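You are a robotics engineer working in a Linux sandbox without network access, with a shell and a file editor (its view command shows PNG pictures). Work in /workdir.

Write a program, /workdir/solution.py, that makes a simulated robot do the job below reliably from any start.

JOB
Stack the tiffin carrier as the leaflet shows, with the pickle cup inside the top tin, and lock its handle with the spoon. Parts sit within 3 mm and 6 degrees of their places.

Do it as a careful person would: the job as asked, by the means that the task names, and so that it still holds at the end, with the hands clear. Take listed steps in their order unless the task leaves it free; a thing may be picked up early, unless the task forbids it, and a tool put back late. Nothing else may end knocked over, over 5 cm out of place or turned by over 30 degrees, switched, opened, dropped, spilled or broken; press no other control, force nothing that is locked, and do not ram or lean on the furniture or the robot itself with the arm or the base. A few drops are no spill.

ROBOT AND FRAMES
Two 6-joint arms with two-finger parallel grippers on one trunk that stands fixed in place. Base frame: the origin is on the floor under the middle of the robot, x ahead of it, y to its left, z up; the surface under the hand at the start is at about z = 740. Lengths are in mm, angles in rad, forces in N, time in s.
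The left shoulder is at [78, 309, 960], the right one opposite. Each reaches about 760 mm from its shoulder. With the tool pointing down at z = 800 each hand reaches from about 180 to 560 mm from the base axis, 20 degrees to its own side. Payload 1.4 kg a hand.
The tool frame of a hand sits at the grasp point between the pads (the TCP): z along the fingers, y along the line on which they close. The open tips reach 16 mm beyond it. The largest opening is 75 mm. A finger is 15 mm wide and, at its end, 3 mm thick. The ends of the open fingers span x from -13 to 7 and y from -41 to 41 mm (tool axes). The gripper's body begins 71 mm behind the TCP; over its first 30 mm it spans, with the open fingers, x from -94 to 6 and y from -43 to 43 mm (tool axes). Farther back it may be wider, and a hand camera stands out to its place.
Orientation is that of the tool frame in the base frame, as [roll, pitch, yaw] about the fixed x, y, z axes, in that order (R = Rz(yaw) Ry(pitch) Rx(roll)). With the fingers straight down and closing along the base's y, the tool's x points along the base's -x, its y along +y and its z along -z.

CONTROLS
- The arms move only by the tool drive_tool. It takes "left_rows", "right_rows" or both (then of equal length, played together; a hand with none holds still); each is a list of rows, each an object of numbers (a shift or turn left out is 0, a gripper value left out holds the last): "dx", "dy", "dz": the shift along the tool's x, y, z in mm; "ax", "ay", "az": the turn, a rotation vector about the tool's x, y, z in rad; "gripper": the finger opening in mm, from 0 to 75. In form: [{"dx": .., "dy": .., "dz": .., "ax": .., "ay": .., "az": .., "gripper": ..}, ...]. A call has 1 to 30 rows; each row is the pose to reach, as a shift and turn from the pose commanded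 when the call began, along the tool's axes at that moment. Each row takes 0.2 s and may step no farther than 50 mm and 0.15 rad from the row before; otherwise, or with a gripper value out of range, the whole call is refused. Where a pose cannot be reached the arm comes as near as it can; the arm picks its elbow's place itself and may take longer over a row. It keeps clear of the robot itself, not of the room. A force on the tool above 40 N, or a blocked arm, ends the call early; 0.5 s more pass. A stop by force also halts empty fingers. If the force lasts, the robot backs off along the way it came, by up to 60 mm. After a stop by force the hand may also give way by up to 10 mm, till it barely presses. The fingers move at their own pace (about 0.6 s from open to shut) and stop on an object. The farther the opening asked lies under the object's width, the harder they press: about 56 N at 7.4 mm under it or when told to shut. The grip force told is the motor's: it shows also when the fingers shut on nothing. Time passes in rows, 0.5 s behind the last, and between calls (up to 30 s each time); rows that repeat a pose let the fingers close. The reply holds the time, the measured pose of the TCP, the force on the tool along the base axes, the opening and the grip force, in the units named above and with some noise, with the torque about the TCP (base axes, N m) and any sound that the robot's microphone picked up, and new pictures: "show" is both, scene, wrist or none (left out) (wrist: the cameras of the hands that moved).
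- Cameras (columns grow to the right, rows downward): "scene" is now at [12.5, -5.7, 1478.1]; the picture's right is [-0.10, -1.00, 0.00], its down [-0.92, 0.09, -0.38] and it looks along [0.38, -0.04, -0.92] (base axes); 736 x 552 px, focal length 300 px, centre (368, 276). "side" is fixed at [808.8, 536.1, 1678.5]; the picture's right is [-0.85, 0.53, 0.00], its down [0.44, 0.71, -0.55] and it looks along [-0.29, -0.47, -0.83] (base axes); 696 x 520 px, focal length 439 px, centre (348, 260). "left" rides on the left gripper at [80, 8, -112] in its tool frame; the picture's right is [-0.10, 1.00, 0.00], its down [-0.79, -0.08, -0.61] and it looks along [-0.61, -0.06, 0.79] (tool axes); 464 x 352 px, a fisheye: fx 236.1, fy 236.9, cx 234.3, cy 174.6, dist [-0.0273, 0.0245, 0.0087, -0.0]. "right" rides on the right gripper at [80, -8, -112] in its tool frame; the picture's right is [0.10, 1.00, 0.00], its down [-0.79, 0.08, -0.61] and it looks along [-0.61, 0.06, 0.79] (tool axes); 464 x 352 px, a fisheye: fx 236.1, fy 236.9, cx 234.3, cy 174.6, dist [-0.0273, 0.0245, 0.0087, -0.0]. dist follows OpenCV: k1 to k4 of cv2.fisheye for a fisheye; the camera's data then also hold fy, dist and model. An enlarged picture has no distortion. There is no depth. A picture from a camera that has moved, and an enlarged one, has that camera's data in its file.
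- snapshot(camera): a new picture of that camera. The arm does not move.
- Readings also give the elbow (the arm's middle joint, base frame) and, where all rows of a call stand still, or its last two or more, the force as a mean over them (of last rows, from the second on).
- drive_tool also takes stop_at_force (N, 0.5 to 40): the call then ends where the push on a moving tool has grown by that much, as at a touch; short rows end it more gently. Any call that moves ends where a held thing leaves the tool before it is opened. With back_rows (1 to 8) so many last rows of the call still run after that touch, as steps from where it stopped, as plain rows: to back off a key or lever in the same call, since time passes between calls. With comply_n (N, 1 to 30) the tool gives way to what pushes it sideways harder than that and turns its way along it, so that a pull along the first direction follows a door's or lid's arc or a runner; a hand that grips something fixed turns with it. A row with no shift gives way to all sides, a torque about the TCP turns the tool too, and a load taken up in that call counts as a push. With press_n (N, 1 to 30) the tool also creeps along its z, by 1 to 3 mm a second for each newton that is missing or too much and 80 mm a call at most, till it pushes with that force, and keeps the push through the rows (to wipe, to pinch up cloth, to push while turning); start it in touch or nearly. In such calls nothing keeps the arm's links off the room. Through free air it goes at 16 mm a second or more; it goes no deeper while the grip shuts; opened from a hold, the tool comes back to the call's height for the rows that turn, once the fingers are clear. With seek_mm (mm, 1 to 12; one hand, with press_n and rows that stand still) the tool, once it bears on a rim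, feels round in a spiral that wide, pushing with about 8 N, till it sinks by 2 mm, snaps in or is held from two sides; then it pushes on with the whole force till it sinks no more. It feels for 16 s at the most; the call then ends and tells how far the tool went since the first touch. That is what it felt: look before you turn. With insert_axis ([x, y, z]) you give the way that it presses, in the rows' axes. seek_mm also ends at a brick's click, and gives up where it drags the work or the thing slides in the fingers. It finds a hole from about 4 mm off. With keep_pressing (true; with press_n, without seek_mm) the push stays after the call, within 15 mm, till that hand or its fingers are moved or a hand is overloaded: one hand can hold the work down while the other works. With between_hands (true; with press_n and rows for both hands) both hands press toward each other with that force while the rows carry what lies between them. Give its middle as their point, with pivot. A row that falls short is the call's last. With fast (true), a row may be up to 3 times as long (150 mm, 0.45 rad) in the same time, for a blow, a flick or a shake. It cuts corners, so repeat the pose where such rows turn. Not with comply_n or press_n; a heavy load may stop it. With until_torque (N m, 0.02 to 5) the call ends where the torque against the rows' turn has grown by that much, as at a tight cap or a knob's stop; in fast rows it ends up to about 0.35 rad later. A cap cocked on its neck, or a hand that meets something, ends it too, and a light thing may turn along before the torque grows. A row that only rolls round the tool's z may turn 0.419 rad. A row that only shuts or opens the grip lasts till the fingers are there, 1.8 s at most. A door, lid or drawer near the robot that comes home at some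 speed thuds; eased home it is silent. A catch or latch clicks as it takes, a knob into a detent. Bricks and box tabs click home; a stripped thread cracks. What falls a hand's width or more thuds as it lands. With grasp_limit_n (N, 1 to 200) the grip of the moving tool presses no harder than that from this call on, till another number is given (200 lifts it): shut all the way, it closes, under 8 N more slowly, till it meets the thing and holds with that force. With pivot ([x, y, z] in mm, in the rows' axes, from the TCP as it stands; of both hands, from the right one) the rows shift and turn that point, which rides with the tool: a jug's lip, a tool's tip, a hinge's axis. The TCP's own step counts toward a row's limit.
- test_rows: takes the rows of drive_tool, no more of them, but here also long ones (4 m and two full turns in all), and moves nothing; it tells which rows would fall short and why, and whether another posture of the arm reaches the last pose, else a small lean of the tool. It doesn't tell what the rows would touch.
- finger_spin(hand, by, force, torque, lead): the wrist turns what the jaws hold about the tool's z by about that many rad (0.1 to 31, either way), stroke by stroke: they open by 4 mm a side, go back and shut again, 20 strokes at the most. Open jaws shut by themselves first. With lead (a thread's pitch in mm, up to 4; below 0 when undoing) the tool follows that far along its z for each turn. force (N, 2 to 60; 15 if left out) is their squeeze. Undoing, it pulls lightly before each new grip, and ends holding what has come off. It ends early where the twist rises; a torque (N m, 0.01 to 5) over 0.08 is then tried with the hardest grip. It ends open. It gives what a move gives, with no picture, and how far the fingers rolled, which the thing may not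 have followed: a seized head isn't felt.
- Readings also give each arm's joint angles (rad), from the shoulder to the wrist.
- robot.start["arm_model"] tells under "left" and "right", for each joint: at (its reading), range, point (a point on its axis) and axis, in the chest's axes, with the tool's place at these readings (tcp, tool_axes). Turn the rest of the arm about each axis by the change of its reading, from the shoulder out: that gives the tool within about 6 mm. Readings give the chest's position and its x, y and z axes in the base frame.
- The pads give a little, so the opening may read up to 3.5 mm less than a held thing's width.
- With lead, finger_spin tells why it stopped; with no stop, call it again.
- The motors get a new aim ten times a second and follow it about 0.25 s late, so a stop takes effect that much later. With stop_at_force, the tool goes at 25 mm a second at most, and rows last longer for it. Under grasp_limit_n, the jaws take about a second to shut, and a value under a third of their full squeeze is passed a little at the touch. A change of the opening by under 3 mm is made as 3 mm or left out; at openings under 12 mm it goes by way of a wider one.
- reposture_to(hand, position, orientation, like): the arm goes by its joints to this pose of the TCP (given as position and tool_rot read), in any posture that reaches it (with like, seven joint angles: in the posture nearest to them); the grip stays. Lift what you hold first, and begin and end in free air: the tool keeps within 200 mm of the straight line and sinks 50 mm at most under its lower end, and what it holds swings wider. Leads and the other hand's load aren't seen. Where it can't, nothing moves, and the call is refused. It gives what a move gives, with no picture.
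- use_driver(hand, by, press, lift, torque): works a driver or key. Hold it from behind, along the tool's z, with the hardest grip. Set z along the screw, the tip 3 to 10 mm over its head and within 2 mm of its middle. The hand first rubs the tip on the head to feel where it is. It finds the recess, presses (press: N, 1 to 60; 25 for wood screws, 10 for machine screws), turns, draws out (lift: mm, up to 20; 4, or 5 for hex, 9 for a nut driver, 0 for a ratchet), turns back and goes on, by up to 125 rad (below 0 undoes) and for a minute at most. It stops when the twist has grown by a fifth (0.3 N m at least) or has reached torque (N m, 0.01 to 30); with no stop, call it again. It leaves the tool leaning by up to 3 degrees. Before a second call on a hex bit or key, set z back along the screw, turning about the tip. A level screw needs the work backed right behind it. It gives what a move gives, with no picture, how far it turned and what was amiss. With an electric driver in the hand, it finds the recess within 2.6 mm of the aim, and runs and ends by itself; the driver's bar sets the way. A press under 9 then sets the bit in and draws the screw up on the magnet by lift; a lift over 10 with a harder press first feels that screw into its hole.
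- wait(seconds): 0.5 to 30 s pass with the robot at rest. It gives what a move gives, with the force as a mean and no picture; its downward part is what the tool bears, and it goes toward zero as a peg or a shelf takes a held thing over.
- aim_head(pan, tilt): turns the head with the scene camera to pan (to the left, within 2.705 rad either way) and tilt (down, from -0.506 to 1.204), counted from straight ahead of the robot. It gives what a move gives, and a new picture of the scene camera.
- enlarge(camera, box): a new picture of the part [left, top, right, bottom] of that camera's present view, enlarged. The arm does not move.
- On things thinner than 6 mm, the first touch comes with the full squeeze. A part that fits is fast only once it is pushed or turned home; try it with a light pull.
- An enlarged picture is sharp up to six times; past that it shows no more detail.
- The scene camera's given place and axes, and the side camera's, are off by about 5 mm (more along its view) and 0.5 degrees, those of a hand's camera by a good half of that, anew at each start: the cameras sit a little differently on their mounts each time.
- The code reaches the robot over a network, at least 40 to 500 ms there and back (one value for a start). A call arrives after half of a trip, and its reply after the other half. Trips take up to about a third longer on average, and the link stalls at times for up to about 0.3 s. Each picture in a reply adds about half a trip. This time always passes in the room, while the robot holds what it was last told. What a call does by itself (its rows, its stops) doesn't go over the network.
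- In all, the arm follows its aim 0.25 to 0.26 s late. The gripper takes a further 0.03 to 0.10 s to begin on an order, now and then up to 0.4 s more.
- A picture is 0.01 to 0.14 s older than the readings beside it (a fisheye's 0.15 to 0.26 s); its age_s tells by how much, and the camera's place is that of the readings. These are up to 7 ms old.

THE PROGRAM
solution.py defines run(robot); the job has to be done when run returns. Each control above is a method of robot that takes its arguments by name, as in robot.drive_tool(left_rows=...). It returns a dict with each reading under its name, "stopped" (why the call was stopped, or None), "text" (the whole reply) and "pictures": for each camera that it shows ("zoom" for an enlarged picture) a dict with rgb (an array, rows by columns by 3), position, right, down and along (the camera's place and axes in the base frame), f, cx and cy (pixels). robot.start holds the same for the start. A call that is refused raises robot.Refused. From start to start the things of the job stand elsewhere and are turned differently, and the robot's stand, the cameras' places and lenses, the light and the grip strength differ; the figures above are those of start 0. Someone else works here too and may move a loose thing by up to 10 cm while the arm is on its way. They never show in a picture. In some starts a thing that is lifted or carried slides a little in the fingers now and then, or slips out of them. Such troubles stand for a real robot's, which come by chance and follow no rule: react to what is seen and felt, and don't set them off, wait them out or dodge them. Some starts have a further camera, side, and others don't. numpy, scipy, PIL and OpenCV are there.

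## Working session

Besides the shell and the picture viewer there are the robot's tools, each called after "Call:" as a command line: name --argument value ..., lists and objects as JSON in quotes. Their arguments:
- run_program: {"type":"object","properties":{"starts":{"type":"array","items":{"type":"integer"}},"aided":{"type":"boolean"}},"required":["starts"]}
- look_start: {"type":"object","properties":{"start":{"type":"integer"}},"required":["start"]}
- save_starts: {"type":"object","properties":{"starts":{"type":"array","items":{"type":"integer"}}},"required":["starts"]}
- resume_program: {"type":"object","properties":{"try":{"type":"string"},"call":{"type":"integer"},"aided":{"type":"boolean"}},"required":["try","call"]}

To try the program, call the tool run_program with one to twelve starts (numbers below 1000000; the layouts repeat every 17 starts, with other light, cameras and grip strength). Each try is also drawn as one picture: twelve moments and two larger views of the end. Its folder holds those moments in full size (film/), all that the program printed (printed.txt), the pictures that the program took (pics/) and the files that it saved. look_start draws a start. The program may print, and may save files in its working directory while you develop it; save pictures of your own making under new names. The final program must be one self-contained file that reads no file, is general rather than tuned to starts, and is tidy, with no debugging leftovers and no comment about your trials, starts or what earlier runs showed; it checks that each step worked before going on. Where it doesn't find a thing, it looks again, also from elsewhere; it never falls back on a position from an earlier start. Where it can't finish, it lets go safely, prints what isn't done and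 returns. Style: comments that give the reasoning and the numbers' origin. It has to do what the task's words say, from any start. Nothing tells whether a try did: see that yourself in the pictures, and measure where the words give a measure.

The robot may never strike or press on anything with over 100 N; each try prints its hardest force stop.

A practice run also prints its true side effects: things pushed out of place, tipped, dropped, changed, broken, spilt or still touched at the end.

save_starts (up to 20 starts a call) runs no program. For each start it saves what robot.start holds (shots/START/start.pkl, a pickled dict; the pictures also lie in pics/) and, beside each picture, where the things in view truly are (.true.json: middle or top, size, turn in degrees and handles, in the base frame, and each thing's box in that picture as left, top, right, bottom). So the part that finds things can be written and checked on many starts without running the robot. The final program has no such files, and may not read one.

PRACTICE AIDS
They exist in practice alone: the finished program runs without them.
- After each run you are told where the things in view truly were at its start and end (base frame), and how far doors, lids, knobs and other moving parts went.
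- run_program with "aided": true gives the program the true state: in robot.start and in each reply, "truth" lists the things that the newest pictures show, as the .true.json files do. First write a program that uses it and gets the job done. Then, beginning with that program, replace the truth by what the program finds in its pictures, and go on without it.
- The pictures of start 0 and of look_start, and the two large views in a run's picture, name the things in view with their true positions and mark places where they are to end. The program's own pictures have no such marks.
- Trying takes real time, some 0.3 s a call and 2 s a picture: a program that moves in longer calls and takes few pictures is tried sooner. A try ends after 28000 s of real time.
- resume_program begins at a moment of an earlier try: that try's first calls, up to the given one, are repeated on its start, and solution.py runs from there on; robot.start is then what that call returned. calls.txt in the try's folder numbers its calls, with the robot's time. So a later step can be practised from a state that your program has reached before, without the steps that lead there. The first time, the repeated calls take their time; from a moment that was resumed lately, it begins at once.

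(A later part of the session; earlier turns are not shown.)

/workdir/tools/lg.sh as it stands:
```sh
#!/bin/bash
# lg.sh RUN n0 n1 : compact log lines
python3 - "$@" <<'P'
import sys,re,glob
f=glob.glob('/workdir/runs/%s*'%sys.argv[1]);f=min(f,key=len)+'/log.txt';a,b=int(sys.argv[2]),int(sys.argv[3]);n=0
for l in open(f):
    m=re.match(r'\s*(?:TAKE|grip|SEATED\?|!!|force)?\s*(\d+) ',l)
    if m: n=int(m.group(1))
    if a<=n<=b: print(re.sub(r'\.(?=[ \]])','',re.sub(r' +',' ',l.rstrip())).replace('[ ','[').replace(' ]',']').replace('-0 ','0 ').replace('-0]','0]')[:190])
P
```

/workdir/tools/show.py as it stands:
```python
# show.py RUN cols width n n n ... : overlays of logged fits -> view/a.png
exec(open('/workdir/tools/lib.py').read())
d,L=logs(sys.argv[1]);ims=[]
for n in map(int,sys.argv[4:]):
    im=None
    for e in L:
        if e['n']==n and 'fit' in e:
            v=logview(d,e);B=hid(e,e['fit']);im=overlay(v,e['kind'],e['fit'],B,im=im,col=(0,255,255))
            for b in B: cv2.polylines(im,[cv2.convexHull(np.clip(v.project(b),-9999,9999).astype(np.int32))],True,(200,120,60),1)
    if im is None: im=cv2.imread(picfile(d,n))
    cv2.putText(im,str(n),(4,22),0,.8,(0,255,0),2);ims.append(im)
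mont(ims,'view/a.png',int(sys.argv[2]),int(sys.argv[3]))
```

```bash
cd /workdir; cat src/50_bench.py
```

```text
# ------------------------------------------------------------------- bench
# The leaflet's steps, each with the height of the seated part's foot over the table.

LAYERS = [("tin", 5.0), ("lid", 35.3), ("tin", 51.4), ("lid", 81.7), ("tin", 97.8),
          ("cup", 102.5), ("lid", 128.1), ("handle", 148.1)]
# The spoon lies on the windows' sills; the leaflet shows its shank centred on the stack.
SPOON_SEAT = pose((20, 0, SILL + SHANK_RADIUS))
PLATE = corners((35, 0, 850), (128, 445, 0))  # hides the table's near edge from the head


def hanging(pitch):
    """From its seat, the spoon with its bowl sunk till the first window's top holds it."""
    corner = np.array([POST_X - 1.5, 0, SILL + WINDOW]) - SPOON_SEAT[:3, 3]
    return pose(corner, rot(pitch * Y)) @ pose((-corner[0], 0, -SHANK_RADIUS))


def settled(place):
    """The pose of the spoon in the posts, with its roll put right.

    The bowl's underside adds to its outline, so the head reads the roll a little high. The shank
    lies on one of its twelve flats, unless it is level and leans on the windows' sides.
    """
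    roll = 0.88 * roll_of(place) - DEG
    off_flat = wrap(roll - 15 * DEG, 30 * DEG)
    if abs(off_flat) < 2.5 * DEG or abs(place[2, 0]) > 5 * DEG:
        roll -= off_flat
    return place @ pose(0 * X, rot((roll - roll_of(place)) * X))


class Part:
    def __init__(self, kind, place):
        self.kind, self.place = kind, place

    @property
    def body(self):
        return apply(self.place, part_body(self.kind))

    def distance(self, place):
        return norm(self.place[:2, 3] - place[:2, 3])


class Bench:
    """What is known of the table: where the parts are, and what the arms must keep off."""

    def __init__(self, rig):
        self.rig = rig
        self.frame, self.loose = None, []
        self.layers = []  # the seated parts, in the frame's axes
        self.plan = Plan(rig.overview())
        self.table = self.plan.table_bounds()
        if self.table is None:
            raise Setback("the table isn't in view")
        # Walls may stand just beyond the table's edges.
        _, far, right, left = self.table
        self.fixtures = ROBOT + [block(far + 30, 2000, -2000, 2000, 0, 2000),
                                 block(-500, 2000, -2000, right - 40, 0, 2000),
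                                 block(-500, 2000, left + 40, 2000, 0, 2000)]
        self.rest = []  # the spoon's rest, taken to be under the spoon where that is first seen

    @property
    def stack(self):
        return [Part(part.kind, self.frame.place @ part.place) for part in self.layers]

    def solids(self, without=None):
        """Obstacles: everything but one part."""
        parts = [part for part in [self.frame, *self.stack, *self.loose]
                 if part not in (None, without)]
        rest = [] if without and without.kind == "spoon" else self.rest
        return self.fixtures + rest + [solid for part in parts
                                       for solid in part_solids(part.kind, part.place)]

    def stack_body(self, layers):
        """In the frame's axes, what so many layers hide of it; its posts stand outside them."""
        tops = [z + HEIGHT[kind] for kind, z in LAYERS[:layers] if kind in ("tin", "lid")]
        return [drum(RADIUS["tin"] + 0.5, 8, max(tops))] if tops else []

    def hiders(self, part):
        """In the part's axes, the bodies of the stack that may stand in front of it."""
        if part is self.frame:
            return self.stack_body(len(self.layers))
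        if part.kind != "spoon" or part.place[2, 3] < TABLE + 100:
            return []
        bodies = [corners((x, 0, 165), (2, 7.5, 12)) for x in (-POST_X, POST_X)]
        bodies += [corners((0, 0, 190), (10, 33, 5)), corners((0, -28, 172), (10, 5, 19))]  # arch
        return [apply(inv(part.place) @ self.frame.place, body) for body in bodies]

    def tin_round(self, part):
        """The stacked tin in which this lid or cup has its foot, or None."""
        return next((tin for tin in self.stack if tin.kind == "tin" and part.kind in ROUND
                     and tin.distance(part.place) < 40
                     and 0 < part.place[2, 3] - tin.place[2, 3] < HEIGHT["tin"]), None)

    def model(self, part, close=False):
        """Which edges a part shows depends on what is round it, and on how close the camera is."""
        low = part.place[2, 3] < TABLE + 45
        if part.kind == "spoon" and low and close:
            return "spoon on table"
        if part.kind == "tin" and low and not close and self.frame.distance(part.place) < 30:
            return "tin on frame"
        return part.kind + " in tin" * bool(self.tin_round(part))

    def examine(self, kind, guess, span=22, spread=STANDING, turn=None, riders=(), camera="scene"):
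        """A close look at what may be a part."""
        view = self.rig.enlarged(camera, Part(kind, guess).body, span + 14)
        turn = turn or (90 * DEG if kind in ("tin", "frame") else 8 * DEG)
        lying = np.eye(4)
        if kind == "spoon":
            on_rest = view.shows_wood(apply(guess, corners((-5, 0, -8), (25, 11, 0))))
            lying = ON_REST if on_rest else OFF_REST
            guess = standing(kind, guess, view.eye, lying=lying)
        close = camera != "scene"
        fit = locate(self.model(Part(kind, guess), close), guess, view, span, spread, turn, riders,
                     [] if close else [PLATE])
        if close:  # a hand's height and tilt are less sure than the table's
            fit.place = standing(kind, fit.place, view.eye, lying=lying)
        if kind in ("tin", "lid"):  # their rims are alike, so the colour inside has to agree
            inside = view.project(apply(fit.place, ring(35, HEIGHT[kind], 0)[:, :3]))
            if (np.median(sample(view.layers, inside)[:, TEAL]) > 8) != (kind == "lid"):
                return Fit(guess)
        return fit

    def first_survey(self):
        """Finds the parts and tall things, and corrects the head camera's pose by them.

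        The frame's posts show its tilt, and the parts' feet its height.
        """
        self.find_frame(UNLEVELLED)
        self.find_loose(UNLEVELLED)
        eye = self.rig.head[:3, 3]
        fix = pose(eye, turn_onto(self.frame.place[:3, 2], Z)) @ pose(-eye)
        feet = [(fix @ part.place)[2, 3] for part in [self.frame, *self.loose]
                if part.kind in ("frame", "tin", "lid")]
        fix = shifted(fix, Z * (TABLE - np.median(feet)))
        self.rig.head = self.plan.view.place = fix @ self.rig.head
        for part in [self.frame, *self.loose]:
            part.place = standing(part.kind, fix @ part.place, self.rig.head[:3, 3])
        for near, _, right, left in self.plan.tall_things(self.table):
            self.fixtures.append(block(near, 2000, right, left, TABLE, TABLE + 280))

    def find_loose(self, spread=STANDING):
        """Looks over the table; a part that lies where it was known to isn't examined anew."""
        self.plan = Plan(self.rig.overview())
        known, self.loose = self.loose, []
        wanted = [kind for kind, _ in LAYERS[len(self.layers):]] + ["spoon"]
        guesses = {kind: self.plan.candidates(kind, wanted.count(kind) + 3)
                   for kind in ("lid", "tin", "handle", "cup", "spoon") if kind in wanted}
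        self.loose = [part for part in known
                      if any(part.distance(guess) < 9 for guess in guesses.get(part.kind, ()))]
        for kind in guesses:
            for guess in guesses[kind]:
                if (len(self.parts_of(kind)) < wanted.count(kind)
                        and not self.behind_stack(guess)
                        and all(part.distance(guess) > 30 for part in self.loose)):
                    fit = self.examine(kind, guess, spread=spread)
                    if convincing(kind, fit):
                        self.loose.append(Part(kind, fit.place))
        self.note_rest()

    def find_under(self, hand, kind):
        """Looks for a part on the table under a hand's camera."""
        x, y, _ = self.rig.camera(hand)[:3, 3]
        plan = Plan(self.rig.enlarged(hand, corners((x + 70, y, TABLE), (110, 330, 0)), 0))
        for guess in plan.candidates(kind, 3):
            fit = self.examine(kind, guess, spread=FREE, camera=hand)
            if convincing(kind, fit) and self.frame.distance(fit.place) > 60:
                self.loose.append(Part(kind, fit.place))
                break
        self.note_rest()

    def behind_stack(self, place):
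        view = self.plan.view
        bodies = self.stack_body(len(self.layers)) + [drum(RADIUS["frame"], 0, 8)]
        return view.covered(view.project(place[None, :3, 3]),
                            [apply(self.frame.place, body) for body in bodies])[0]

    def note_rest(self):
        for spoon in self.parts_of("spoon"):
            self.rest = self.rest or [Solid(spoon.place, (-5, 0, -9), (50, 20, 12))]

    def parts_of(self, kind):
        return [part for part in self.loose if part.kind == kind]

    def forget(self, part):
        self.loose = [other for other in self.loose if other is not part]

    def find_frame(self, spread=UPRIGHT):
        """Finds the frame; of its two like poses, that whose y points away from the head."""
        riders = self.stack_body(len(self.layers) + 1) if self.frame else []
        best = self.frame and self.examine("frame", self.frame.place, 20, spread, 30 * DEG, riders)
        if not best or best.share < 0.62:
            # It is new to us or has been moved: whatever tops it shows where to look.
            self.plan = Plan(self.rig.overview())
            tops = [("frame", 0.0)] + [layer for layer in LAYERS[:len(self.layers) + 1]
                                       if layer[0] in ("tin", "lid")]
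            for kind, lift in tops[-2:] if self.frame else tops[:1]:
                for guess in self.plan.candidates(kind, 5, lift):
                    if not best or best.share < 0.8:
                        fit = self.examine("frame", shifted(guess, -Z * lift), 22, spread,
                                           riders=riders)
                        best = fit if not best or fit.seen > best.seen else best
        if not best or not best.good:
            raise Setback("the frame isn't in view")
        place = matched("frame", best.place, self.facing_head(best.place[:3, 3]))
        self.frame = self.frame or Part("frame", place)
        self.frame.place = place

    def facing_head(self, spot):
        x, y, _ = spot - self.rig.head[:3, 3]
        return level(spot, np.arctan2(y, x) - np.pi / 2)

    def seat(self):
        """Where the next layer belongs. A tin has some play, and its lid and cup go by it."""
        kind, z = LAYERS[len(self.layers)]
        tins = [part.place[:3, 3] * [1, 1, 0] for part in self.layers if part.kind == "tin"]
        play = tins[-1] * {"lid": 1, "cup": 0.5}.get(kind, 0) if tins else 0 * Z
        return self.frame.place @ pose(play + Z * z)

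    def next_layer(self):
        """The next layer's part if it is on the stack, well seated or not; else None."""
        kind, seat = LAYERS[len(self.layers)][0], self.seat()
        span, spread = (32, spreads(50, 1, 1, 1)) if kind == "cup" else (15, FREE)
        for lift in (0,) if kind == "cup" else (0, 22):
            fit = self.examine(kind, shifted(seat, Z * lift), span, spread, 20 * DEG)
            if (fit.share > 0.6 and self.frame.distance(fit.place) < span
                    and fit.place[2, 3] > seat[2, 3] - 8):
                return Part(kind, matched(kind, fit.place, seat))
        return None

    def accept(self, part):
        """Counts the next layer's part as stacked if it is well within 3 mm and 6 degrees."""
        seat = self.seat()
        shift, turn = offset(seat, part.place)
        # Distance is what the camera judges worst, so the place is taken at the seat's height.
        place = standing(part.kind, part.place, self.rig.head[:3, 3], seat[2, 3])
        # Only the cup is free to stand off centre; what is down and level is held by its seat.
        seated = (norm(offset(seat, place)[0]) < (1.8 if part.kind == "cup" else 3.8)
                  and shift[2] < (5 if part.kind == "handle" else 2.5)  # black looks 2 mm nearer
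                  and norm(turn[:2]) < (2.5 if part.kind == "handle" else 1.6) * DEG)
        if seated:
            self.layers.append(Part(part.kind, inv(self.frame.place) @ place))
        return seated

    def cup_has_slid(self):
        """If the cup is on top, looks whether it is still in place; if not, it is next again."""
        if not self.layers or self.layers[-1].kind != "cup":
            return False
        self.layers.pop()
        cup = self.next_layer()
        return not (cup and self.accept(cup))

    def spoon_seat(self):
        return self.frame.place @ SPOON_SEAT

    def spoon_in_posts(self):
        """The spoon if it is in a post's window, home or not; else None."""
        seat, best = self.spoon_seat(), Fit(None)
        # Through one window only, it hangs over the handle's end, and may tip the handle too.
        lies = [(seat @ pose(short * X), spreads(50, 0.3, 0.3, 5, roll=8)) for short in (3, 27)]
        lies += [(seat @ hanging(pitch * DEG) @ pose(short * X), spreads(50, 2, 3, 5, roll=8))
                 for pitch in (17, 26) for short in (45, 68)]
        view = self.rig.enlarged("scene", np.vstack([Part("spoon", g).body for g, _ in lies]), 15)
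        for rolls in ((-15, 0, 15), (-45, 45), (-75, 75)):  # the likeliest first
            for (guess, spread), roll in itertools.product(lies, rolls):
                bodies = [apply(guess, body) for body in self.hiders(Part("spoon", guess))]
                guess = guess @ pose(0 * X, rot(roll * DEG * X))
                fit = locate("spoon", guess, view, 18, spread, 10 * DEG, bodies=bodies)
                guess = guess @ pose((inv(guess) @ fit.place)[0, 3] * X)  # slid through the window
                fit = refine(fit.place, [("spoon", view, bodies)], spread, (1.6, 1.0, 0.8), guess)
                best = fit if fit.seen > best.seen and fit.place[2, 2] > 0 else best
            if best.share > 0.8:
                break
        return Part("spoon", settled(best.place)) if convincing("spoon", best) else None

    def free_spots(self, part, keep_off):
        """Places of bare table with room for the part, 190 mm or more from keep_off."""
        room = norm(part_body(part.kind)[:, :2]).max() + 22
        spots = np.stack(np.meshgrid(Plan.XS, Plan.YS, [TABLE], indexing="ij"), -1)[::6, ::6, 0]
        x, y = spots[..., 0], spots[..., 1]
        # A tin's wall mirrors the table and passes for it, so the known parts are kept off too.
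        free = np.minimum.reduce([self.plan.free_radius()[::6, ::6]] + [
            solid.distance(spots) for other in [self.frame, *self.loose] if other is not part
            for solid in part_solids(other.kind, other.place)])
        return spots[(250 < x) & (x < 620) & (abs(y) < 640)
                     & (norm(spots[..., :2] - keep_off[:2, 3]) > 190)
                     & ((free > room) | (norm(spots[..., :2] - part.place[:2, 3]) < 13))]


def convincing(kind, fit):
    return fit.share > (0.55 if kind == "spoon" else 0.68) and fit.seen > 0.45


def standing(kind, place, eye, floor=TABLE, lying=None):
    """The pose slid along the line of sight till the part stands level on a floor."""
    if lying is None:
        lying = np.eye(4) if kind != "spoon" else ON_REST if place[2, 3] > TABLE + 10 else OFF_REST
    rim = Z * HEIGHT[kind] * (kind in RADIUS)
    middle = apply(place, rim[None])[0]
    middle += (middle - eye) * (floor + lying[2, 3] - place[2, 3]) / (middle - eye)[2]
    return level((*middle[:2], floor), yaw_of(place)) @ lying


def matched(kind, place, other):
    """Of the poses that look alike by the part's symmetry, the one turned most like other."""
    turn = wrap(yaw_of(other) - yaw_of(place))
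    return spun(place, turn if kind in ROUND else np.round(turn / np.pi) * np.pi)
```

```bash
cd /workdir
tools/lg.sh 043_start80 600 650 | grep -v spoon_in_posts | cut -c1-220
```

```text
 601 watch spoon 0.73/0.21 [349.2 -49.5 899] t6.6 y-95 d[0.6 0.5 -0.1] r[0 0 -0.2] F[-2 -1 -1] T 354 -54 897 y-94 t5
 602 stereo spoon 0.61/0.22 [348.8 -49.7 899.7] t6.6 y-94 d[-0.4 -0.2 0.7] r[1.2 -0.1 0.7] F[-2 -1 -1] T 354 -54 897 y-94 t5
 tip [-70.8 -0.2 3.7] bowl [108.2 1.3 0.5] rot [6.7 1 0.4] shown 72
 602 watch frame 0.79/0.43 [351.9 -0.7 740.3] t0.1 y-94 d[0.2 0 0] r[0 0 0.1] F[-2 -1 -1] T 358 -4 740 y-94 t0
 606 watch spoon 0.72/0.21 [348.7 -49.1 898.7] t6.4 y-94 d[0.3 0.3 -0.1] r[0 0 -0.3] F[2 2 0] T 353 -53 897 y-95 t5
 607 stereo spoon 0.75/0.27 [348.5 -49.1 899] t6.4 y-94 d[-0.2 0 0.3] r[0.1 0 0] F[2 2 0] T 353 -53 897 y-95 t5
 tip [-71.4 0.3 1] bowl [107.6 -0.3 1.3] rot [6.5 -0.1 -0.2] shown 72
 607 watch frame 0.78/0.42 [351.7 -0.7 740.3] t0.1 y-94 d[-0.1 0 0] r[0 0 0] F[2 2 0] T 358 -4 740 y-94 t0
 610 watch spoon 0.71/0.19 [348.8 -36.5 899.2] t6.4 y-94 d[0 0.3 0] r[0 0 0.1] F[2 1 -1] T 354 -41 897 y-94 t5
 611 stereo spoon 0.70/0.23 [348.8 -36.4 899.2] t6.4 y-94 d[0.1 0 -0.1] r[-0.2 0 -0.1] F[2 1 -1] T 354 -41 897 y-94 t5
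 tip [-84.1 -0.4 0.7] bowl [94.9 -0.6 1.8] rot [6.5 -0.4 0] shown 57
 611 watch frame 0.83/0.44 [351.5 -0.8 740.3] t0.1 y-94 d[-0.2 0 0] r[0 0 -0.2] F[2 1 -1] T 358 -4 740 y-94 t0
 614 watch spoon 0.75/0.20 [350.6 -19.6 899.7] t6.7 y-94 d[0.4 -0.3 -0.1] r[-0.1 0 0.1] F[0 1 0] T 355 -24 897 y-95 t5
 615 stereo spoon 0.71/0.26 [350.5 -19.5 899.9] t6.7 y-94 d[-0.1 0.1 0.2] r[-0.3 0 -0.1] F[0 1 0] T 355 -24 897 y-95 t5
 tip [-101.1 0 1.3] bowl [77.9 0.3 2.8] rot [6.8 -0.5 0.1] shown 74
 615 watch frame 0.81/0.42 [351.5 -0.8 740.3] t0.1 y-94 d[0 0 0] r[0 0 0] F[0 1 0] T 358 -4 740 y-94 t0
 grip 617 42 -> 41.8 shift [-6.2 4.8 6.4] skew [0.4 -3.4 -1.4] sag [0.8 -0.2 -0.7 0.4 -3 -0.2] F [1.4 1 0.2]
 621 examine frame 0.84/0.56 [351.6 -0.8 740.3] t0.1 y-94 d[0.1 0 0] r[0 0 0.1] F[1 -1 1] T 358 -4 740 y-94 t0
TAKE 622 t=1044 spoon right [349.9 -20.6 897.9] -> [350.3 -20.6 897.8] lean 30 cost 0.4 0
 624 sight_part spoon 1.00/0.67 [351 -22.4 895.6] t13.2 y-92 d[1.1 -1.8 -2.3] r[0.1 1.8 2.8] F[0 -1 1] T 356 -24 896 y-95 t15
 626 sight_part spoon 1.00/0.57 [350.5 -20.9 898.6] t14.9 y-95 d[0.7 -0.3 0.8] r[0.3 0 -0.3] F[1 1 1] T 356 -24 896 y-95 t15
 629 sight_part spoon 0.94/0.40 [343.3 -19.4 895.6] t17.5 y-91 d[-6.6 1.2 -2.2] r[-1.5 -2.4 4.5] F[2 0 0] T 356 -24 896 y-95 t15
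 631 sight_part spoon 0.89/0.43 [338.8 -21.1 894.7] t19.2 y-87 d[-11 -0.5 -3.2] r[-2.6 -4 7.7] F[1 0 0] T 356 -24 896 y-95 t15
631 Trying again: the spoon isn't where it was
 635 examine frame 0.85/0.57 [351.6 -0.8 740.4] t0.1 y-94 d[0 0 0] r[0 0 0] F[-2 2 -3] T 358 -4 740 y-94 t0
TAKE 636 t=1069 spoon right [348.9 -20.6 897.9] -> [350.3 -20.6 897.9] lean 30 cost 0.3 0
 638 sight_part spoon 0.98/0.66 [351 -22.7 895.9] t13.2 y-92 d[2.1 -2.1 -2] r[0.2 1.8 2.1] F[-1 0 0] T 356 -24 896 y-95 t15
 640 sight_part spoon 1.00/0.58 [350.3 -21 898.1] t15.0 y-95 d[1.5 -0.4 0.2] r[0.3 0 -0.3] F[-2 0 0] T 356 -24 896 y-95 t15
 642 sight_part spoon 0.91/0.42 [341.6 -20.6 895.2] t17.9 y-89 d[-7.3 0 -2.6] r[-1.7 -2.8 5.2] F[0 2 1] T 356 -24 896 y-95 t15
 644 sight_part spoon 0.91/0.43 [338.1 -20.2 895.8] t18.4 y-88 d[-10.8 0.4 -2.1] r[-2.2 -3.3 6.8] F[3 1 1] T 356 -24 896 y-95 t15
644 Trying again: the spoon isn't where it was
 648 examine frame 0.84/0.56 [351.5 -0.7 740.4] t0.1 y-94 d[0 0 0] r[0 0 0] F[0 0 -1] T 358 -4 740 y-94 t0
TAKE 649 t=1092 spoon right [349.8 -20.6 898] -> [350.3 -20.6 897.9] lean 30 cost 0.4 0
```

```bash
cd /workdir; python3 tools/show.py 043_start80 4 464 624 626 629 631 638 640 642 644
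```

```text
(no output)
```

View /workdir/view/a.png

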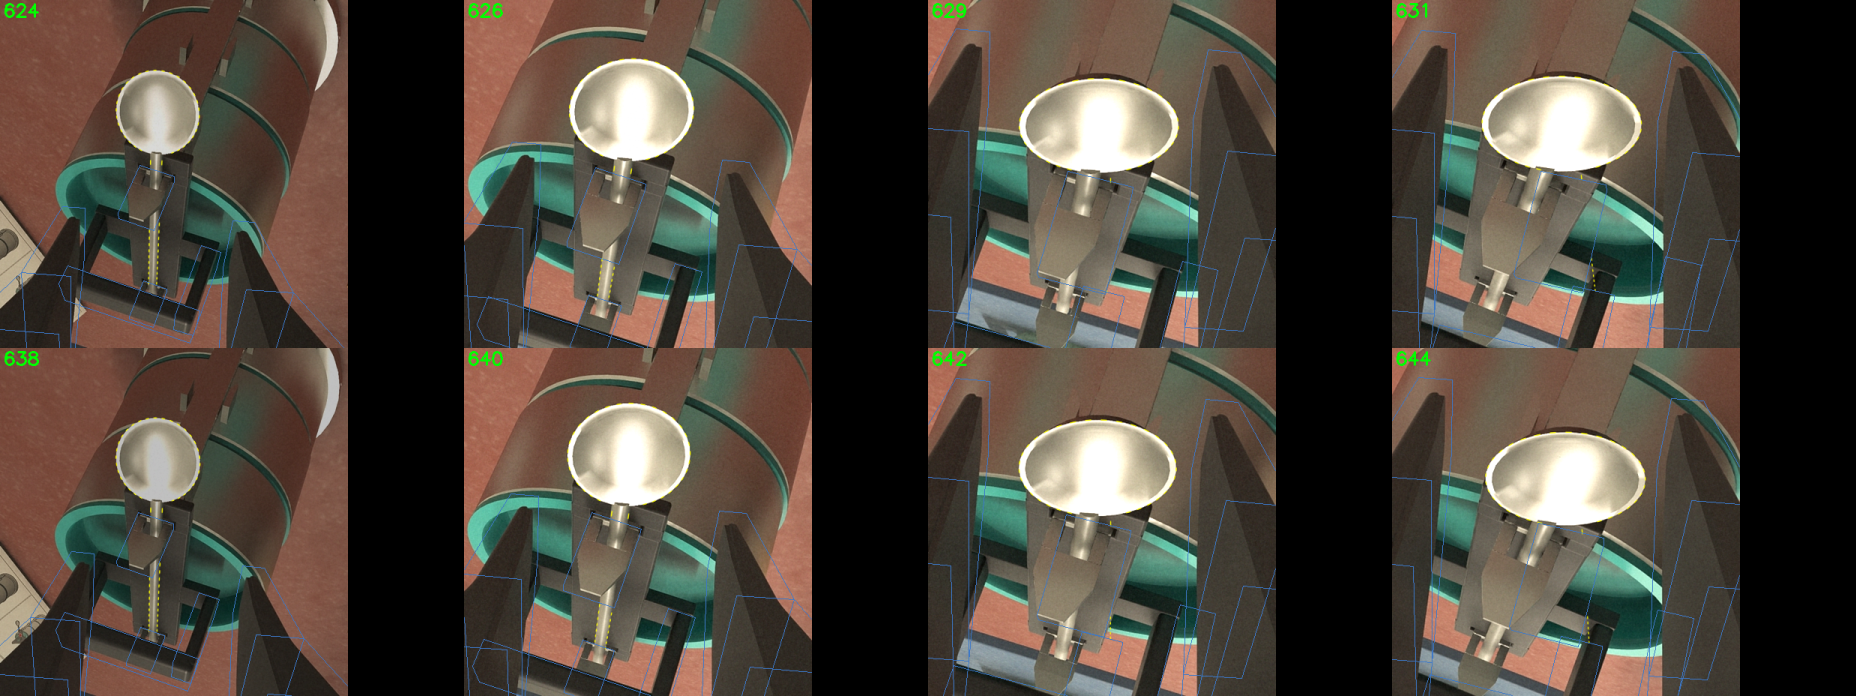

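```bash
cd /workdir; cat src/30_plan.py
```

```text
# ---------------------------------------------------------------- planning
# The gripper's shape, in tool axes, is from the task's figures and from side views: a
# finger is a triangle with a 12 mm tip at z = 16, upright on its +x side and slanting on
# the other, and it thickens from 3 mm at the tip to 26 mm at its root.


def finger_section(z):
    """A finger's least x and its thickness at this z."""
    return (np.interp(z, (-64, -50, -31, 16), (-94, -90, -50, -7)),
            np.interp(z, (-55, -12, 16), (26, 8, 3)))


def corners(middle, half):
    return np.add(middle, np.multiply(half, list(itertools.product((-1, 1), repeat=3))))


def drum(radius, low, high, middle=(0, 0, 0)):
    return np.vstack([ring(radius, z, 0, count=20)[:, :3] for z in (low, high)]) + middle


def gripper_balls(opening):
    """Spheres (x, y, z, radius) that fill the gripper and its camera."""
    balls = []
    for z in (13, 6, -2, -11, -21, -32, -44, -56):
        back, thickness = finger_section(z)
        radius = max(thickness / 2, 3)
        for x in np.linspace(back + radius, 5 - radius, int((5 - back) / (1.2 * radius + 5)) + 1):
            balls += [(x, s * (opening + thickness) / 2, z, radius) for s in (-1, 1)]
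    balls += [(x, y, -79, 14) for x in np.linspace(-83, -5, 6) for y in (-30, -10, 10, 30)]
    balls += [(-44, 0, z, 32) for z in (-110, -135, -166)]
    balls += [(x, 0, -124, 11) for x in range(-5, 75, 14)] + [(89, 0, -124, 25)]
    return np.array(balls, float)


def gripper_bodies(opening, fingers_only=False):
    """Convex bodies, 2 mm oversize, that cover the gripper in a picture."""
    bodies = []
    for s, levels in itertools.product((-1, 1), ((18, -12), (-12, -31), (-31, -50, -66))):
        bodies.append(np.array([(x, s * y, z) for z in levels
                                for x in (finger_section(z)[0] - 2, 7)
                                for y in (opening / 2 - 1, opening / 2 + 2 + finger_section(z)[1])]))
    bodies.append(corners((-44, 0, -79), (52, 46, 15)))
    if not fingers_only:
        bodies += [drum(33, -200, -90, (-44, 0, 0)), corners((30, 0, -124), (50, 13, 8)),
                   corners((89, 0, -124), (20, 24, 20))]
    return bodies


def link_bodies(hand, tool):
    """Convex bodies that cover the wrist and the forearm in a picture."""
    ball = LINK_RADIUS * unit(np.array(list(itertools.product((-1, 0, 1), repeat=3))))
    motor, wrist, _, end, *_, elbow = link_points(hand, tool[None])[0]
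    return [ball + motor] + [np.vstack([ball + end, ball + other]) for other in (wrist, elbow)]


def part_body(kind):
    """Points whose hull holds the part."""
    if kind == "handle":
        return np.vstack([corners((0, 0, 2.5), (71, 14, 2.5)), corners((0, 0, 23), (9, 32, 23))])
    if kind == "spoon":
        return np.vstack([corners((0, 0, 0), (100, 2.5, 2.5)), corners((BOWL, 0, -2), (15, 14, 3))])
    body = drum(RADIUS[kind], 0, HEIGHT[kind])
    if kind == "tin":
        return np.vstack([body, corners((0, 0, 36), (64, 11, 7))])
    if kind == "frame":
        return np.vstack([body, corners((0, 0, POST_TOP), (60, 7, 0))])
    return body


def part_balls(kind):
    if kind == "spoon":
        return np.array([(x, 0, 0, 12 if x > 60 else 4) for x in np.linspace(-96, 88, 12)])
    if kind == "handle":
        return np.array([(x, y, 5, 6) for x in np.linspace(-66, 66, 9) for y in (-9, 9)]
                        + [(0, y, z, 10) for y in (-24, 24) for z in (10, 36)])
    points = [drum(RADIUS[kind] - 6, 7, max(HEIGHT[kind] - 7, 7)), [(0, 0, 7)]]
    if kind == "tin":
        points.append(corners((0, 0, 36), (58, 5, 0))[::2])
    if kind == "frame":
        points.append([(x, 0, z) for x in (-POST_X, POST_X) for z in range(30, 180, 20)])
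    return np.pad(np.vstack(points), ((0, 0), (0, 1)), constant_values=7.0)


def moved_balls(place, balls):
    return np.column_stack([apply(place, balls[:, :3]), balls[:, 3]])


def laden_balls(opening, kind, in_hand):
    return np.vstack([gripper_balls(opening), moved_balls(in_hand, part_balls(kind))])


class Solid:
    """An obstacle: a box, or with a bore an upright tube (bore 0: a cylinder)."""

    def __init__(self, place, middle, half, bore=None):
        self.place, self.half, self.bore = place @ pose(middle), np.array(half, float), bore

    def distance(self, points):
        local = np.abs((points - self.place[:3, 3]) @ self.place[:3, :3])
        if self.bore is None:
            beyond = local - self.half
        else:
            radius = np.hypot(local[..., 0], local[..., 1])
            wall = np.maximum(radius - self.half[0], self.bore - radius)
            beyond = np.stack([wall, local[..., 2] - self.half[2]], axis=-1)
        return norm(np.maximum(beyond, 0)) + np.minimum(beyond.max(axis=-1), 0)


def block(x0, x1, y0, y1, z0, z1):
    low, high = np.array([x0, y0, z0]), np.array([x1, y1, z1])
    return Solid(np.eye(4), (low + high) / 2, (high - low) / 2)


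def part_solids(kind, place):
    if kind == "handle":
        return [Solid(place, (0, 0, 2.5), (71, 14, 2.5)), Solid(place, (0, 0, 23), (9, 32, 23))]
    if kind == "spoon":
        return [Solid(place, (0, 0, -8), (100, 20, 14))]  # with the rest under it
    radius, half = RADIUS[kind], HEIGHT[kind] / 2
    solids = [Solid(place, Z * half, (radius, radius, half), 53 if kind == "tin" else 0)]
    for s in (-1, 1):
        if kind == "tin":
            solids.append(Solid(place, (59 * s, 0, 36), (5, 11, 7)))
        if kind == "frame":
            solids.append(Solid(place, (POST_X * s, 0, POST_TOP / 2), (1.5, 7, POST_TOP / 2)))
    return solids


def plate_moved(ahead):
    """The robot's mounting plate, with the 12 mm added by which the robot itself keeps off it."""
    return block(-80, 162 + ahead, -440, 440, 785, 860)


# The plate, the head column and the arms' feet, from the head camera's pictures.
ROBOT = [plate_moved(0), Solid(np.eye(4), (0, 0, 1200), (50, 50, 400), 0)]
ROBOT += [Solid(np.eye(4), foot, (50, 50, 120), 0) for foot in ARM_FOOT.values()]


def least_gaps(points, radii, solids):
    """For each set of balls, the least gap to the obstacles, up to 60 mm."""
    gaps, middles = np.full(len(points), 60.0), points.mean(axis=1)
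    extent = (norm(points - middles[:, None]) + radii).max()
    for solid in solids:
        near = solid.distance(middles) < extent + 60
        if near.any():
            gaps[near] = np.minimum(gaps[near], (solid.distance(points[near]) - radii).min(axis=1))
    return gaps


def off_plate(readings, opening):
    """The poses, moved just so far off the robot's plate that the robot doesn't stop short."""
    balls = gripper_balls(opening)
    points, radii = apply(readings, balls[:, :3]), np.minimum(balls[:, 3], 13)  # no oversize here
    gaps = np.array([least_gaps(points + step, radii, ROBOT[:1]) for step in (0 * X, X, Y, Z)])
    return shifted(readings, (np.maximum(3 - gaps[0], 0) * (gaps[1:] - gaps[0])).T)


def clearance(hand, tools, balls, solids):
    """At each tool pose, the least gap that the arm and the balls on its tool leave."""
    points, radii = apply(tools, balls[:, :3]), balls[:, 3]
    # Fingertips and held parts may come right down to the table; larger balls may not.
    over_table = (points[..., 2] - radii - TABLE + np.where(radii < 13, 25, 0)).min(axis=1)
    return np.minimum.reduce([over_table, least_gaps(points, radii, solids),
                              least_gaps(link_points(hand, tools), LINK_RADIUS, solids)])


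class Grasp:
    """A way to hold a part. Grasps of one family differ only by the part's symmetry."""

    def __init__(self, kind, family, point, depth, yaw, lean, cost, roll=0.0, span=None):
        """The fingers' lowest corner lies depth under the point, their overlap centred on it."""
        self.family, self.cost = (family, lean), cost
        self.width, self.opening = span or SPANS[kind]
        axes = tool_axes(yaw, lean, roll)
        down, ahead = rot(Y * lean) @ Z, rot(Y * lean) @ X
        outline = np.array([(5, 0, -64), (5, 0, 16), (-7, 0, 16), (-50, 0, -31)], float)
        rise = (outline[1] - outline) @ down
        middle = (np.interp(depth, rise[1::-1], outline[1::-1] @ ahead)
                  + np.interp(depth, rise[1:], outline[1:] @ ahead)) / 2
        self.pad = middle * ahead + (outline[1] @ down - depth) * down
        self.tool = pose(point - axes @ self.pad, axes)  # in the part's axes
        # The way in has two stops: just over the part, and before that one drawn back along
        # the fingers, from where the hand's camera sees the part beyond the fingertips.
        top = POST_TOP if kind == "frame" else HEIGHT[kind]
        back = -Z / np.cos(lean)
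        over = (back if kind == "frame" else -down) * (top - point[2] + depth + 8)
        self.way_in = np.array([pose(over + 32 * back), pose(over), np.eye(4)])


# The opening that the fingers read on each part, and the opening with which they come to it.
SPANS = {"tin": (3.2, 22), "frame": (2.7, 24), "lid": (18.4, 36), "cup": (44.5, 58),
         "handle": (17.5, 38), "spoon": (4.5, 15)}


def grasps_of(kind):
    """Ways to hold a part, each with a cost; a strong lean is for reach only."""
    def leans(*degrees, best=15):
        return [(d * DEG, ((d - best) / 22) ** 2) for d in degrees]

    grasps, half_turns = [], (0, np.pi)
    if kind == "tin":  # by the wall, clear of the lugs
        for angle, flip, way, (lean, cost) in itertools.product(
                np.arange(50, 131, 10) * DEG, half_turns, (-1, 1), leans(0, 10, 20, 30, 40, 50)):
            grasps.append(Grasp(kind, (angle, way), rot(Z * (angle + flip)) @ (54, 0, 41), 15,
                                angle + flip + way * np.pi / 2, lean, cost))
    elif kind == "frame":  # by a post's faces or its edges, under the window
        for flip, (lean, cost) in itertools.product(half_turns, leans(0, 10, 20, 30, 40, 50)):
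            post = rot(Z * flip) @ (POST_X, 0, 150)
            for yaw in (-90, 90):
                grasps.append(Grasp(kind, yaw, post, 16, flip + yaw * DEG, lean, cost))
            for yaw in (0, 180):
                grasps.append(Grasp(kind, yaw, post, 16, flip + yaw * DEG, lean, cost + 2,
                                    span=(13.5, 36)))
    elif kind in ROUND:  # the lid by its knob, the cup across
        z, depth = (10.5, 5.5) if kind == "lid" else (19, 8)
        for yaw, (lean, cost) in itertools.product(
                np.arange(0, 360, 10) * DEG, leans(10, 20, 30, 38)):
            grasps.append(Grasp(kind, None, Z * z, depth, yaw, lean, cost))
    elif kind == "bowl":
        # The spoon by its bowl's rim, where it can pivot up and down. The fingers have to meet
        # it squarely: 20 degrees askew, it rolls out from between them. Upright, they hide it.
        for roll, (lean, cost) in itertools.product((-5, 0, 5), leans(0, 10, 20, 30, best=30)):
            grasps.append(Grasp("spoon", roll, X * BOWL, 13, np.pi, lean,
                                cost + abs(roll) / 3, roll * DEG, span=(26.5, 42)))
    elif kind == "handle":  # by the top of the arch, across it or from end to end
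        for flip, (lean, cost) in itertools.product(half_turns, leans(0, 10, 20, 30, 40, best=5)):
            grasps += [Grasp(kind, "across", Z * 41, 9, flip + np.pi / 2, lean, cost),
                       Grasp(kind, "along", Z * 39, 8, flip, lean, cost + 3, span=(63, 75))]
    else:
        # The spoon by its shank, as near the bowl as the rest's block at x = 31 allows; rolled
        # where the robot's plate is in the way. It may be let go 7.5 degrees off the flat on
        # which it lay, and still settles on that; so much a family spans. The wrist can't roll
        # at the stack as far as the last family does, which leaves the spoon on its next flat.
        families = [(roll, roll - 7.5) for roll in np.arange(-30, 8, 7.5)] + [(-15, -45, -52.5)]
        for rolls, (lean, cost) in itertools.product(families, leans(0, 10, 20, 30, best=22)):
            grasps += [Grasp(kind, rolls, X * 18, 4.5, np.pi, lean, cost + ((roll + 8) / 25) ** 2,
                             -roll * DEG) for roll in rolls]
    return grasps


GRASPS = {kind: grasps_of(kind) for kind in [*HEIGHT, "bowl"]}
LEAST_ROOM, LEAST_GAP = 0.14, 5.0  # rad to a joint's end, mm to an obstacle


def strain(hand, sweeps, balls, solids):
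    """Cost of each of many short moves (moves, poses, 4, 4); infinite where one can't be made.

    The tool is up to 6 degrees from where it reads, so joints need room left to correct that.
    """
    room = joint_room(hand, sweeps).min(axis=1)
    cost = np.full(len(sweeps), np.inf)
    able = room > LEAST_ROOM
    if able.any():
        gap = clearance(hand, sweeps[able].reshape(-1, 4, 4), balls, solids)
        gap = gap.reshape(able.sum(), -1).min(axis=1)
        bend = joints_for(hand, sweeps[able])[..., 2].min(axis=1)
        spare = (UPPER_ARM + FOREARM) * (1 - np.cos(bend / 2))  # reach left, in mm
        cost[able] = np.where((gap > LEAST_GAP) & (spare > 18),
                              3 * np.exp((LEAST_ROOM - room[able]) / 0.09)
                              + 4 * np.exp((LEAST_GAP - np.maximum(gap, 0)) / 6)
                              + 4 * np.exp((18 - spare) / 12), np.inf)
    return cost


def own_cost(_, grasp):
    return grasp.cost


def best_by_family(hand, kind, place, solids, entry=None, further_cost=lambda *_: 0):
    """For each family, (cost, grasp) of its best grasp on a part at this place.

    entry lists the shifts from the place through which the held part has to come to it.
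    """
    best = {}
    for opening in {grasp.opening for grasp in GRASPS[kind]}:
        grasps = [grasp for grasp in GRASPS[kind] if grasp.opening == opening]
        sweeps = place @ np.array([grasp.tool @ grasp.way_in for grasp in grasps])
        if entry is not None:
            ends = np.vstack([entry, 0 * Z])
            sweeps = np.stack([shifted(sweeps[:, -1], shift)
                               for shift in [*ends, *(ends[1:] + ends[:-1]) / 2]], axis=1)
        for grasp, cost in zip(grasps, strain(hand, sweeps, gripper_balls(opening), solids)):
            lowest = best.get(grasp.family, (np.inf,))[0]
            if cost < lowest and (cost := cost + further_cost(hand, grasp)) < lowest:
                best[grasp.family] = cost, grasp
    return best


def swung(hand, a, b, count):
    """Poses from a to b that swing round the arm's foot, which keeps them in its reach."""
    ends = []
    for tool in (a, b):
        wrist = apply(tool, WRIST_IN_TOOL[None])[0] - ARM_FOOT[hand]
        swing = np.arctan2(wrist[1], wrist[0])
        angles = Rotation.from_matrix(rot(-Z * swing) @ tool[:3, :3] @ FINGERS_DOWN).as_euler("ZXY")
        ends.append([swing, norm(wrist[:2]), wrist[2], *angles])
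    swing, out, up, yaw, roll, pitch = np.linspace(*ends, count).T
    axes = Rotation.from_euler("ZXY", np.c_[yaw + swing, roll, pitch]).as_matrix() @ FINGERS_DOWN
    tools = np.tile(np.eye(4), (count, 1, 1))
    tools[:, :3, :3] = axes
    tools[:, :3, 3] = (ARM_FOOT[hand] + np.c_[out * np.cos(swing), out * np.sin(swing), up]
                       - axes @ WRIST_IN_TOOL)
    return tools


def effort(tools):
    """Running length of a chain of poses, a radian counting as 300 mm."""
    turns = rotvec(tools[1:, :3, :3] @ np.swapaxes(tools[:-1, :3, :3], 1, 2))
    steps = np.maximum(norm(np.diff(tools[:, :3, 3], axis=0)), 300 * norm(turns))
    return np.r_[0, np.cumsum(steps)]


def paced(chain, stride):
    """Poses along a chain, stride mm apart at most, starting and ending gently."""
    along = effort(chain)
    count = int(np.ceil(along[-1] / stride))
    steps = np.ones(1) if count < 2 else np.r_[0.4, np.ones(count - 1), 0.55, 0.25]
    rows = []
    for length in np.cumsum(steps) / steps.sum() * along[-1]:
        index = np.interp(length, along, np.arange(len(chain)))
        low = min(int(index), len(chain) - 2)
        rows.append(between(chain[low], chain[low + 1], index - low))
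    return rows


def route(hand, start, goal, balls, solids):
    """A chain of poses from start to goal, raised and drawn in where it must be, or None."""
    def leg(a, b):
        return swung(hand, a, b, int(effort(swung(hand, a, b, 5))[-1] / 12) + 2)

    def detours(end):
        inward = unit((ARM_FOOT[hand] - end[:3, 3]) * [1, 1, 0])
        rises = {0} | {z - end[2, 3] for z in (860, 915, 950, 980, 1010) if z > end[2, 3]}
        sidesteps = [inward * back for back in (0, 60, 130, 220, -60)]
        sidesteps += [X * 80 + Y * 140 * np.sign(ARM_FOOT[hand][1])]  # round the back of a post
        ways = [leg(end, shifted(end, Z * up + step)) for up in sorted(rises) for step in sidesteps]
        gap = min(clearance(hand, end[None], balls, solids)[0], 20) - 4
        return [way for way in ways if joint_room(hand, way).min() > room
                and clearance(hand, way, balls, solids).min() > gap]

    room = min(joint_room(hand, np.array([start, goal])).min() - 0.02, 0.05)
    pairs = sorted(itertools.product(detours(start), detours(goal)),
                   key=lambda p: sum(norm(a[:3, 3] - b[:3, 3]) for a, b in (
                       (start, p[0][-1]), (p[0][-1], p[1][-1]), (p[1][-1], goal))))
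    best, best_gap = None, 8.0
    for leaving, arriving in pairs:
        middle = leg(leaving[-1], arriving[-1])
        if joint_room(hand, middle).min() > room:
            gap = clearance(hand, middle, balls, solids).min()
            if gap > best_gap:
                best, best_gap = np.concatenate([leaving, middle, arriving[::-1]]), gap + 1
            if gap > 26:  # covers the arm's sag and the cameras' error together
                break
    return best
```

```bash
cd /workdir; grep -n "def spreads" -A200 src/20_vision.py | sed -n 1,175p
```

```text
319:def spreads(sideways, height, tilt, turn, roll=None):
320-    """How far a guess may be off (mm, degrees): along its own x, y and z, and about them."""
321-    return np.array([sideways, sideways, height, (roll or tilt) * DEG, tilt * DEG, turn * DEG])
322-
323-
324-def spread_axes(guess):
325-    """Takes a shift and turn from the base axes to those of the guess, laid level."""
326-    return np.kron(np.eye(2), rot(-Z * yaw_of(guess)))
327-
328-
329-FREE = spreads(50, 12, 8, 15)
330-UNLEVELLED = spreads(50, 12, 0.6, 15)
331-STANDING = spreads(50, 0.2, 0.01, 15)
332-UPRIGHT = spreads(50, 0.4, 0.3, 15)  # for the frame, whose posts show the camera's tilt
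333-
334-
335-def refine(place, sights, spread, reaches, prior=None):
336-    """Pulls edges onto the steps in (model, view, hiding bodies) triples: robust least squares."""
337-    prior = place if prior is None else prior
338-    stiffness = spread_axes(prior).T / np.square(spread) @ spread_axes(prior)
339-    if sights[0][0].startswith(ROUND):
340-        stiffness[3:, 3:] += 1e6 * np.outer(prior[:3, 2], prior[:3, 2])  # no spin shows
341-    for reach in reaches:
342-        matches, shown, total = [], 0, 0
343-        for model, view, bodies in sights:
344-            drawn = Drawn(model, place, view, bodies)
345-            if len(drawn.pixels) < 8:
346-                return Fit(place)
347-            scale = view.scale_at(drawn.points.mean(axis=0))
348-            across, height = find_steps(view, drawn, max(reach * scale, 1.5))
349-            matches.append((view, apply(inv(place), drawn.points), drawn.normal / scale,
350-                            drawn.pixels + across[:, None] * drawn.normal,
351-                            np.minimum(height / 18, 1)))
352-            shown, total = shown + len(across), total + drawn.total
353-        for _ in range(4):
354-            astray = np.concatenate(offset(prior, place))
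355-            matrix, pull, hits = stiffness.copy(), -stiffness @ astray, 0.0
356-            for view, local, normal, found, strength in matches:
357-                points = apply(place, local)
358-                pixels = view.project(points)
359-                miss = np.sum((found - pixels) * normal, axis=1)
360-                slope = np.column_stack([np.sum((view.project(points + 0.01 * axis) - pixels)
361-                                                * normal, axis=1) for axis in (X, Y, Z)]) / 0.01
362-                slope = np.hstack([slope, np.cross(points - place[:3, 3], slope)])
363-                # Neighbouring samples err together, so each counts as good to 0.4 mm only.
364-                weight = strength / (1 + (2.5 * miss / reach) ** 2) ** 2 / 0.4**2
365-                matrix += slope.T @ (weight[:, None] * slope)
366-                pull += slope.T @ (weight * miss)
367-                hits += np.sum((strength > 0) * np.exp(-(miss / 0.6) ** 4))
368-            step = np.linalg.solve(matrix, pull)
369-            place = pose(place[:3, 3] + step[:3], rot(step[3:]) @ place[:3, :3])
370-    return Fit(place, hits, shown, total)
371-
372-
373-class Slopes:
374-    """A shrunken picture's gradients, for scoring many poses of a model quickly."""
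375-
376-    def __init__(self, view, cell):
377-        self.cell = max(cell, 1.0)
378-        blurred = cv2.GaussianBlur(view.layers, (0, 0), 0.7 * self.cell)
379-        columns, rows = (np.arange(0, n, self.cell) for n in view.size)
380-        down, right = np.gradient(sample(blurred, np.dstack(np.meshgrid(columns, rows))),
381-                                  axis=(0, 1))
382-        slopes = np.stack([right, down], axis=-1)
383-        self.slopes = np.pad(slopes[:, :, [PALE, TEAL, BRIGHT, BLACK, STEEL, GREY, BRIGHT]],
384-                             ((1, 1), (1, 1), (0, 0), (0, 0)))
385-
386-    def best_shift(self, drawn, span):
387-        """The best score of the drawn edges within span px either way, and its shift."""
388-        steps = np.arange(-int(span / self.cell), int(span / self.cell) + 1)
389-        cells = np.rint(drawn.pixels / self.cell).astype(int) + 1
390-        columns = np.clip(cells[:, :1] + steps, 0, self.slopes.shape[1] - 1)[:, None]
391-        rows = np.clip(cells[:, 1:] + steps, 0, self.slopes.shape[0] - 1)[:, :, None]
392-        layer = drawn.layer[:, None, None]
393-        fall = -np.einsum("nijk,nk->nij", self.slopes[rows, columns, layer], drawn.normal)
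394-        score = np.clip(np.where(layer == ANY, np.abs(fall), fall) / 9, -0.3, 1).sum(axis=0)
395-        row, column = np.unravel_index(np.argmax(score), score.shape)
396-        return score[row, column] / drawn.total, steps[[column, row]] * self.cell
397-
398-
399-def spun(place, angle):
400-    return place @ level((0, 0, 0), angle)
401-
402-
403-def locate(kind, guess, view, span, spread=FREE, turn=8 * DEG, riders=(), bodies=()):
404-    """Finds a part within span mm and turn rad of a guess.
405-
406-    riders are bodies that hide it and go with it (in its axes); bodies stay where they are.
407-    """
408-    def hiding(place):
409-        return [apply(place, body) for body in riders] + list(bodies)
410-
411-    # Only from close by does a wrong distance matter, and a shift change the part's looks.
412-    close = norm(guess[:3, 3] - view.eye) < 400 and spread[2] > 5
413-    depths = np.linspace(-0.75, 0.75, 7 if span > 15 else 3) * span if close else (0,)
414-    part = kind.split()[0]
415-    has_ring = part not in ("handle", "spoon")
416-    turns = [0] if has_ring else np.linspace(-turn, turn, 2 * int(turn / (2.5 * DEG)) + 1)
417-    # The search goes by the plainest feature, which is the top or the spoon's bowl.
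418-    pivot = pose(BOWL * X if close and part == "spoon" else HEIGHT.get(part, 0) * Z)
419-    middle = guess @ pivot
420-    scale = view.scale_at(middle[:3, 3])
421-    coarse = Slopes(view, 1.5 * scale)
422-    for reach in (span, 5) if close else (span,):
423-        sight, tries = unit(middle[:3, 3] - view.eye), []
424-        for angle, depth in itertools.product(turns, depths):
425-            place = shifted(spun(middle, angle) @ inv(pivot), sight * depth)
426-            drawn = Drawn(kind, place, view, hiding(place))
427-            if len(drawn.pixels) >= 8:
428-                score, shift = coarse.best_shift(drawn, reach * scale)
429-                shift = view.place[:3, :2] @ shift / view.scale_at(middle[:3, 3] + sight * depth)
430-                if not close:
431-                    shift -= sight * shift[2] / sight[2]
432-                tries.append((score, shifted(place, shift), shift))
433-        tries.sort(key=lambda t: -t[0])
434-        middle = shifted(middle, tries[0][2]) if tries else middle
435-    best = Fit(guess)
436-    plain = "frame base" if close and kind == "frame" else kind  # near posts catch on anything
437-    for place in [place for _, place, _ in tries[:3 if has_ring else 6]] + [guess]:
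438-        rough = refine(place, [(plain, view, hiding(place))], spread, (3.5, 2.5, 1.6)).place
439-        fits = [refine(rough, [(kind, view, hiding(rough))], spread, (1.0, 0.8), place)]
440-        if turn and part in ("tin", "frame"):
441-            # The ring is placed; the lugs or posts now tell the turn. That starts afresh from
442-            # the guess, for an edge may have been drawn to its neighbour.
443-            ringed = spun(rough, wrap(yaw_of(place) - yaw_of(rough)))
444-            fine, slack = Slopes(view, 0.7 * scale), 3 * scale * (kind == "frame")
445-            angle = max(np.arange(-turn, turn, DEG), key=lambda a: fine.best_shift(
446-                Drawn(kind, spun(ringed, a), view, hiding(ringed)), slack)[0])
447-            fits.append(refine(spun(ringed, angle), [(kind, view, hiding(ringed))], spread,
448-                               (2.0, 1.4, 1.0, 0.8), prior=spun(place, angle)))
449-        if kind == "spoon on table":  # with the bowl placed, the shank is tipped till its end fits
450-            bowl = rough @ pivot
451-            hinge = unit(np.cross(X, (view.eye - bowl[:3, 3]) @ bowl[:3, :3]))
452-            fits += [refine(bowl @ pose(0 * X, rot(angle * DEG * hinge)) @ inv(pivot),
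453-                            [(kind, view, hiding(rough))], spread, (2.5, 1.6, 1.0, 0.8), place)
454-                     for angle in (-9, -6, -3, 3, 6, 9)]
455-        for fit in fits[-1:] if part == "tin" else fits:
456-            # A fit that strays far beyond the guess's spread has caught something else.
457-            astray = np.abs(spread_axes(guess) @ np.concatenate(offset(guess, fit.place))) / spread
458-            if fit.seen > best.seen and astray[2:5].max() < 3.5:
459-                best = fit
460-        if best.share > 0.85:
461-            break
462-    return best
463-
464-
465-def shank_shown(places, view, bodies):
466-    """For each pose of the spoon, how many mm of its shank are greyer than both their sides."""
467-    points = apply(places, np.outer(np.arange(-96, 54, 5), X))
468-    across = unit(np.cross(points - view.eye, places[:, None, :3, 0]))
469-    left, *middle, right = (sample(view.layers, view.project(points + side * across))[..., STEEL]
470-                            for side in (-3.8, -1.2, 0, 1.2, 3.8))
471-    ridge = np.max(middle, axis=0) - np.maximum(left, right)
472-    hidden = view.covered(view.project(points).reshape(-1, 2), bodies).reshape(ridge.shape)
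473-    return 5 * np.sum(np.clip((ridge - 4) / 14, 0, 1) * ~hidden, axis=1)
474-
475-
476-def triangulate(place, sights, span, spread):
477-    """Slides each end of the spoon along the first view's sight till the second view agrees."""
478-    (_, first, _), (_, second, bodies) = sights
479-    sight = unit(place[:3, 3] - first.eye)
480-    hinge = unit(np.cross(sight, place[:3, 0])) / 100  # a mm at the spoon's ends
481-    steps = np.array(list(itertools.product(np.arange(-span, span + 1), repeat=2)))
482-    tries = np.array([pose(place[:3, 3] + depth * sight, rot(tip * hinge) @ place[:3, :3])
483-                      for depth, tip in steps])
484-    score = shank_shown(tries, second, bodies) * np.exp(-0.1 * (norm(steps * [1, 1.5]) / span) ** 2)
485-    fit = refine(tries[np.argmax(score)], sights, spread, (2.0, 1.4, 1.0, 0.8), prior=place)
486-    return fit if shank_shown(fit.place[None], second, bodies)[0] > 22 else Fit(place)
487-
488-
489-class Plan:
490-    """A view laid flat on the table, CELL mm to the pixel, with x down the rows."""
491-
492-    CELL = 3.0
493-    XS, YS = np.arange(90, 1020, CELL), np.arange(-850, 1000, CELL)
```

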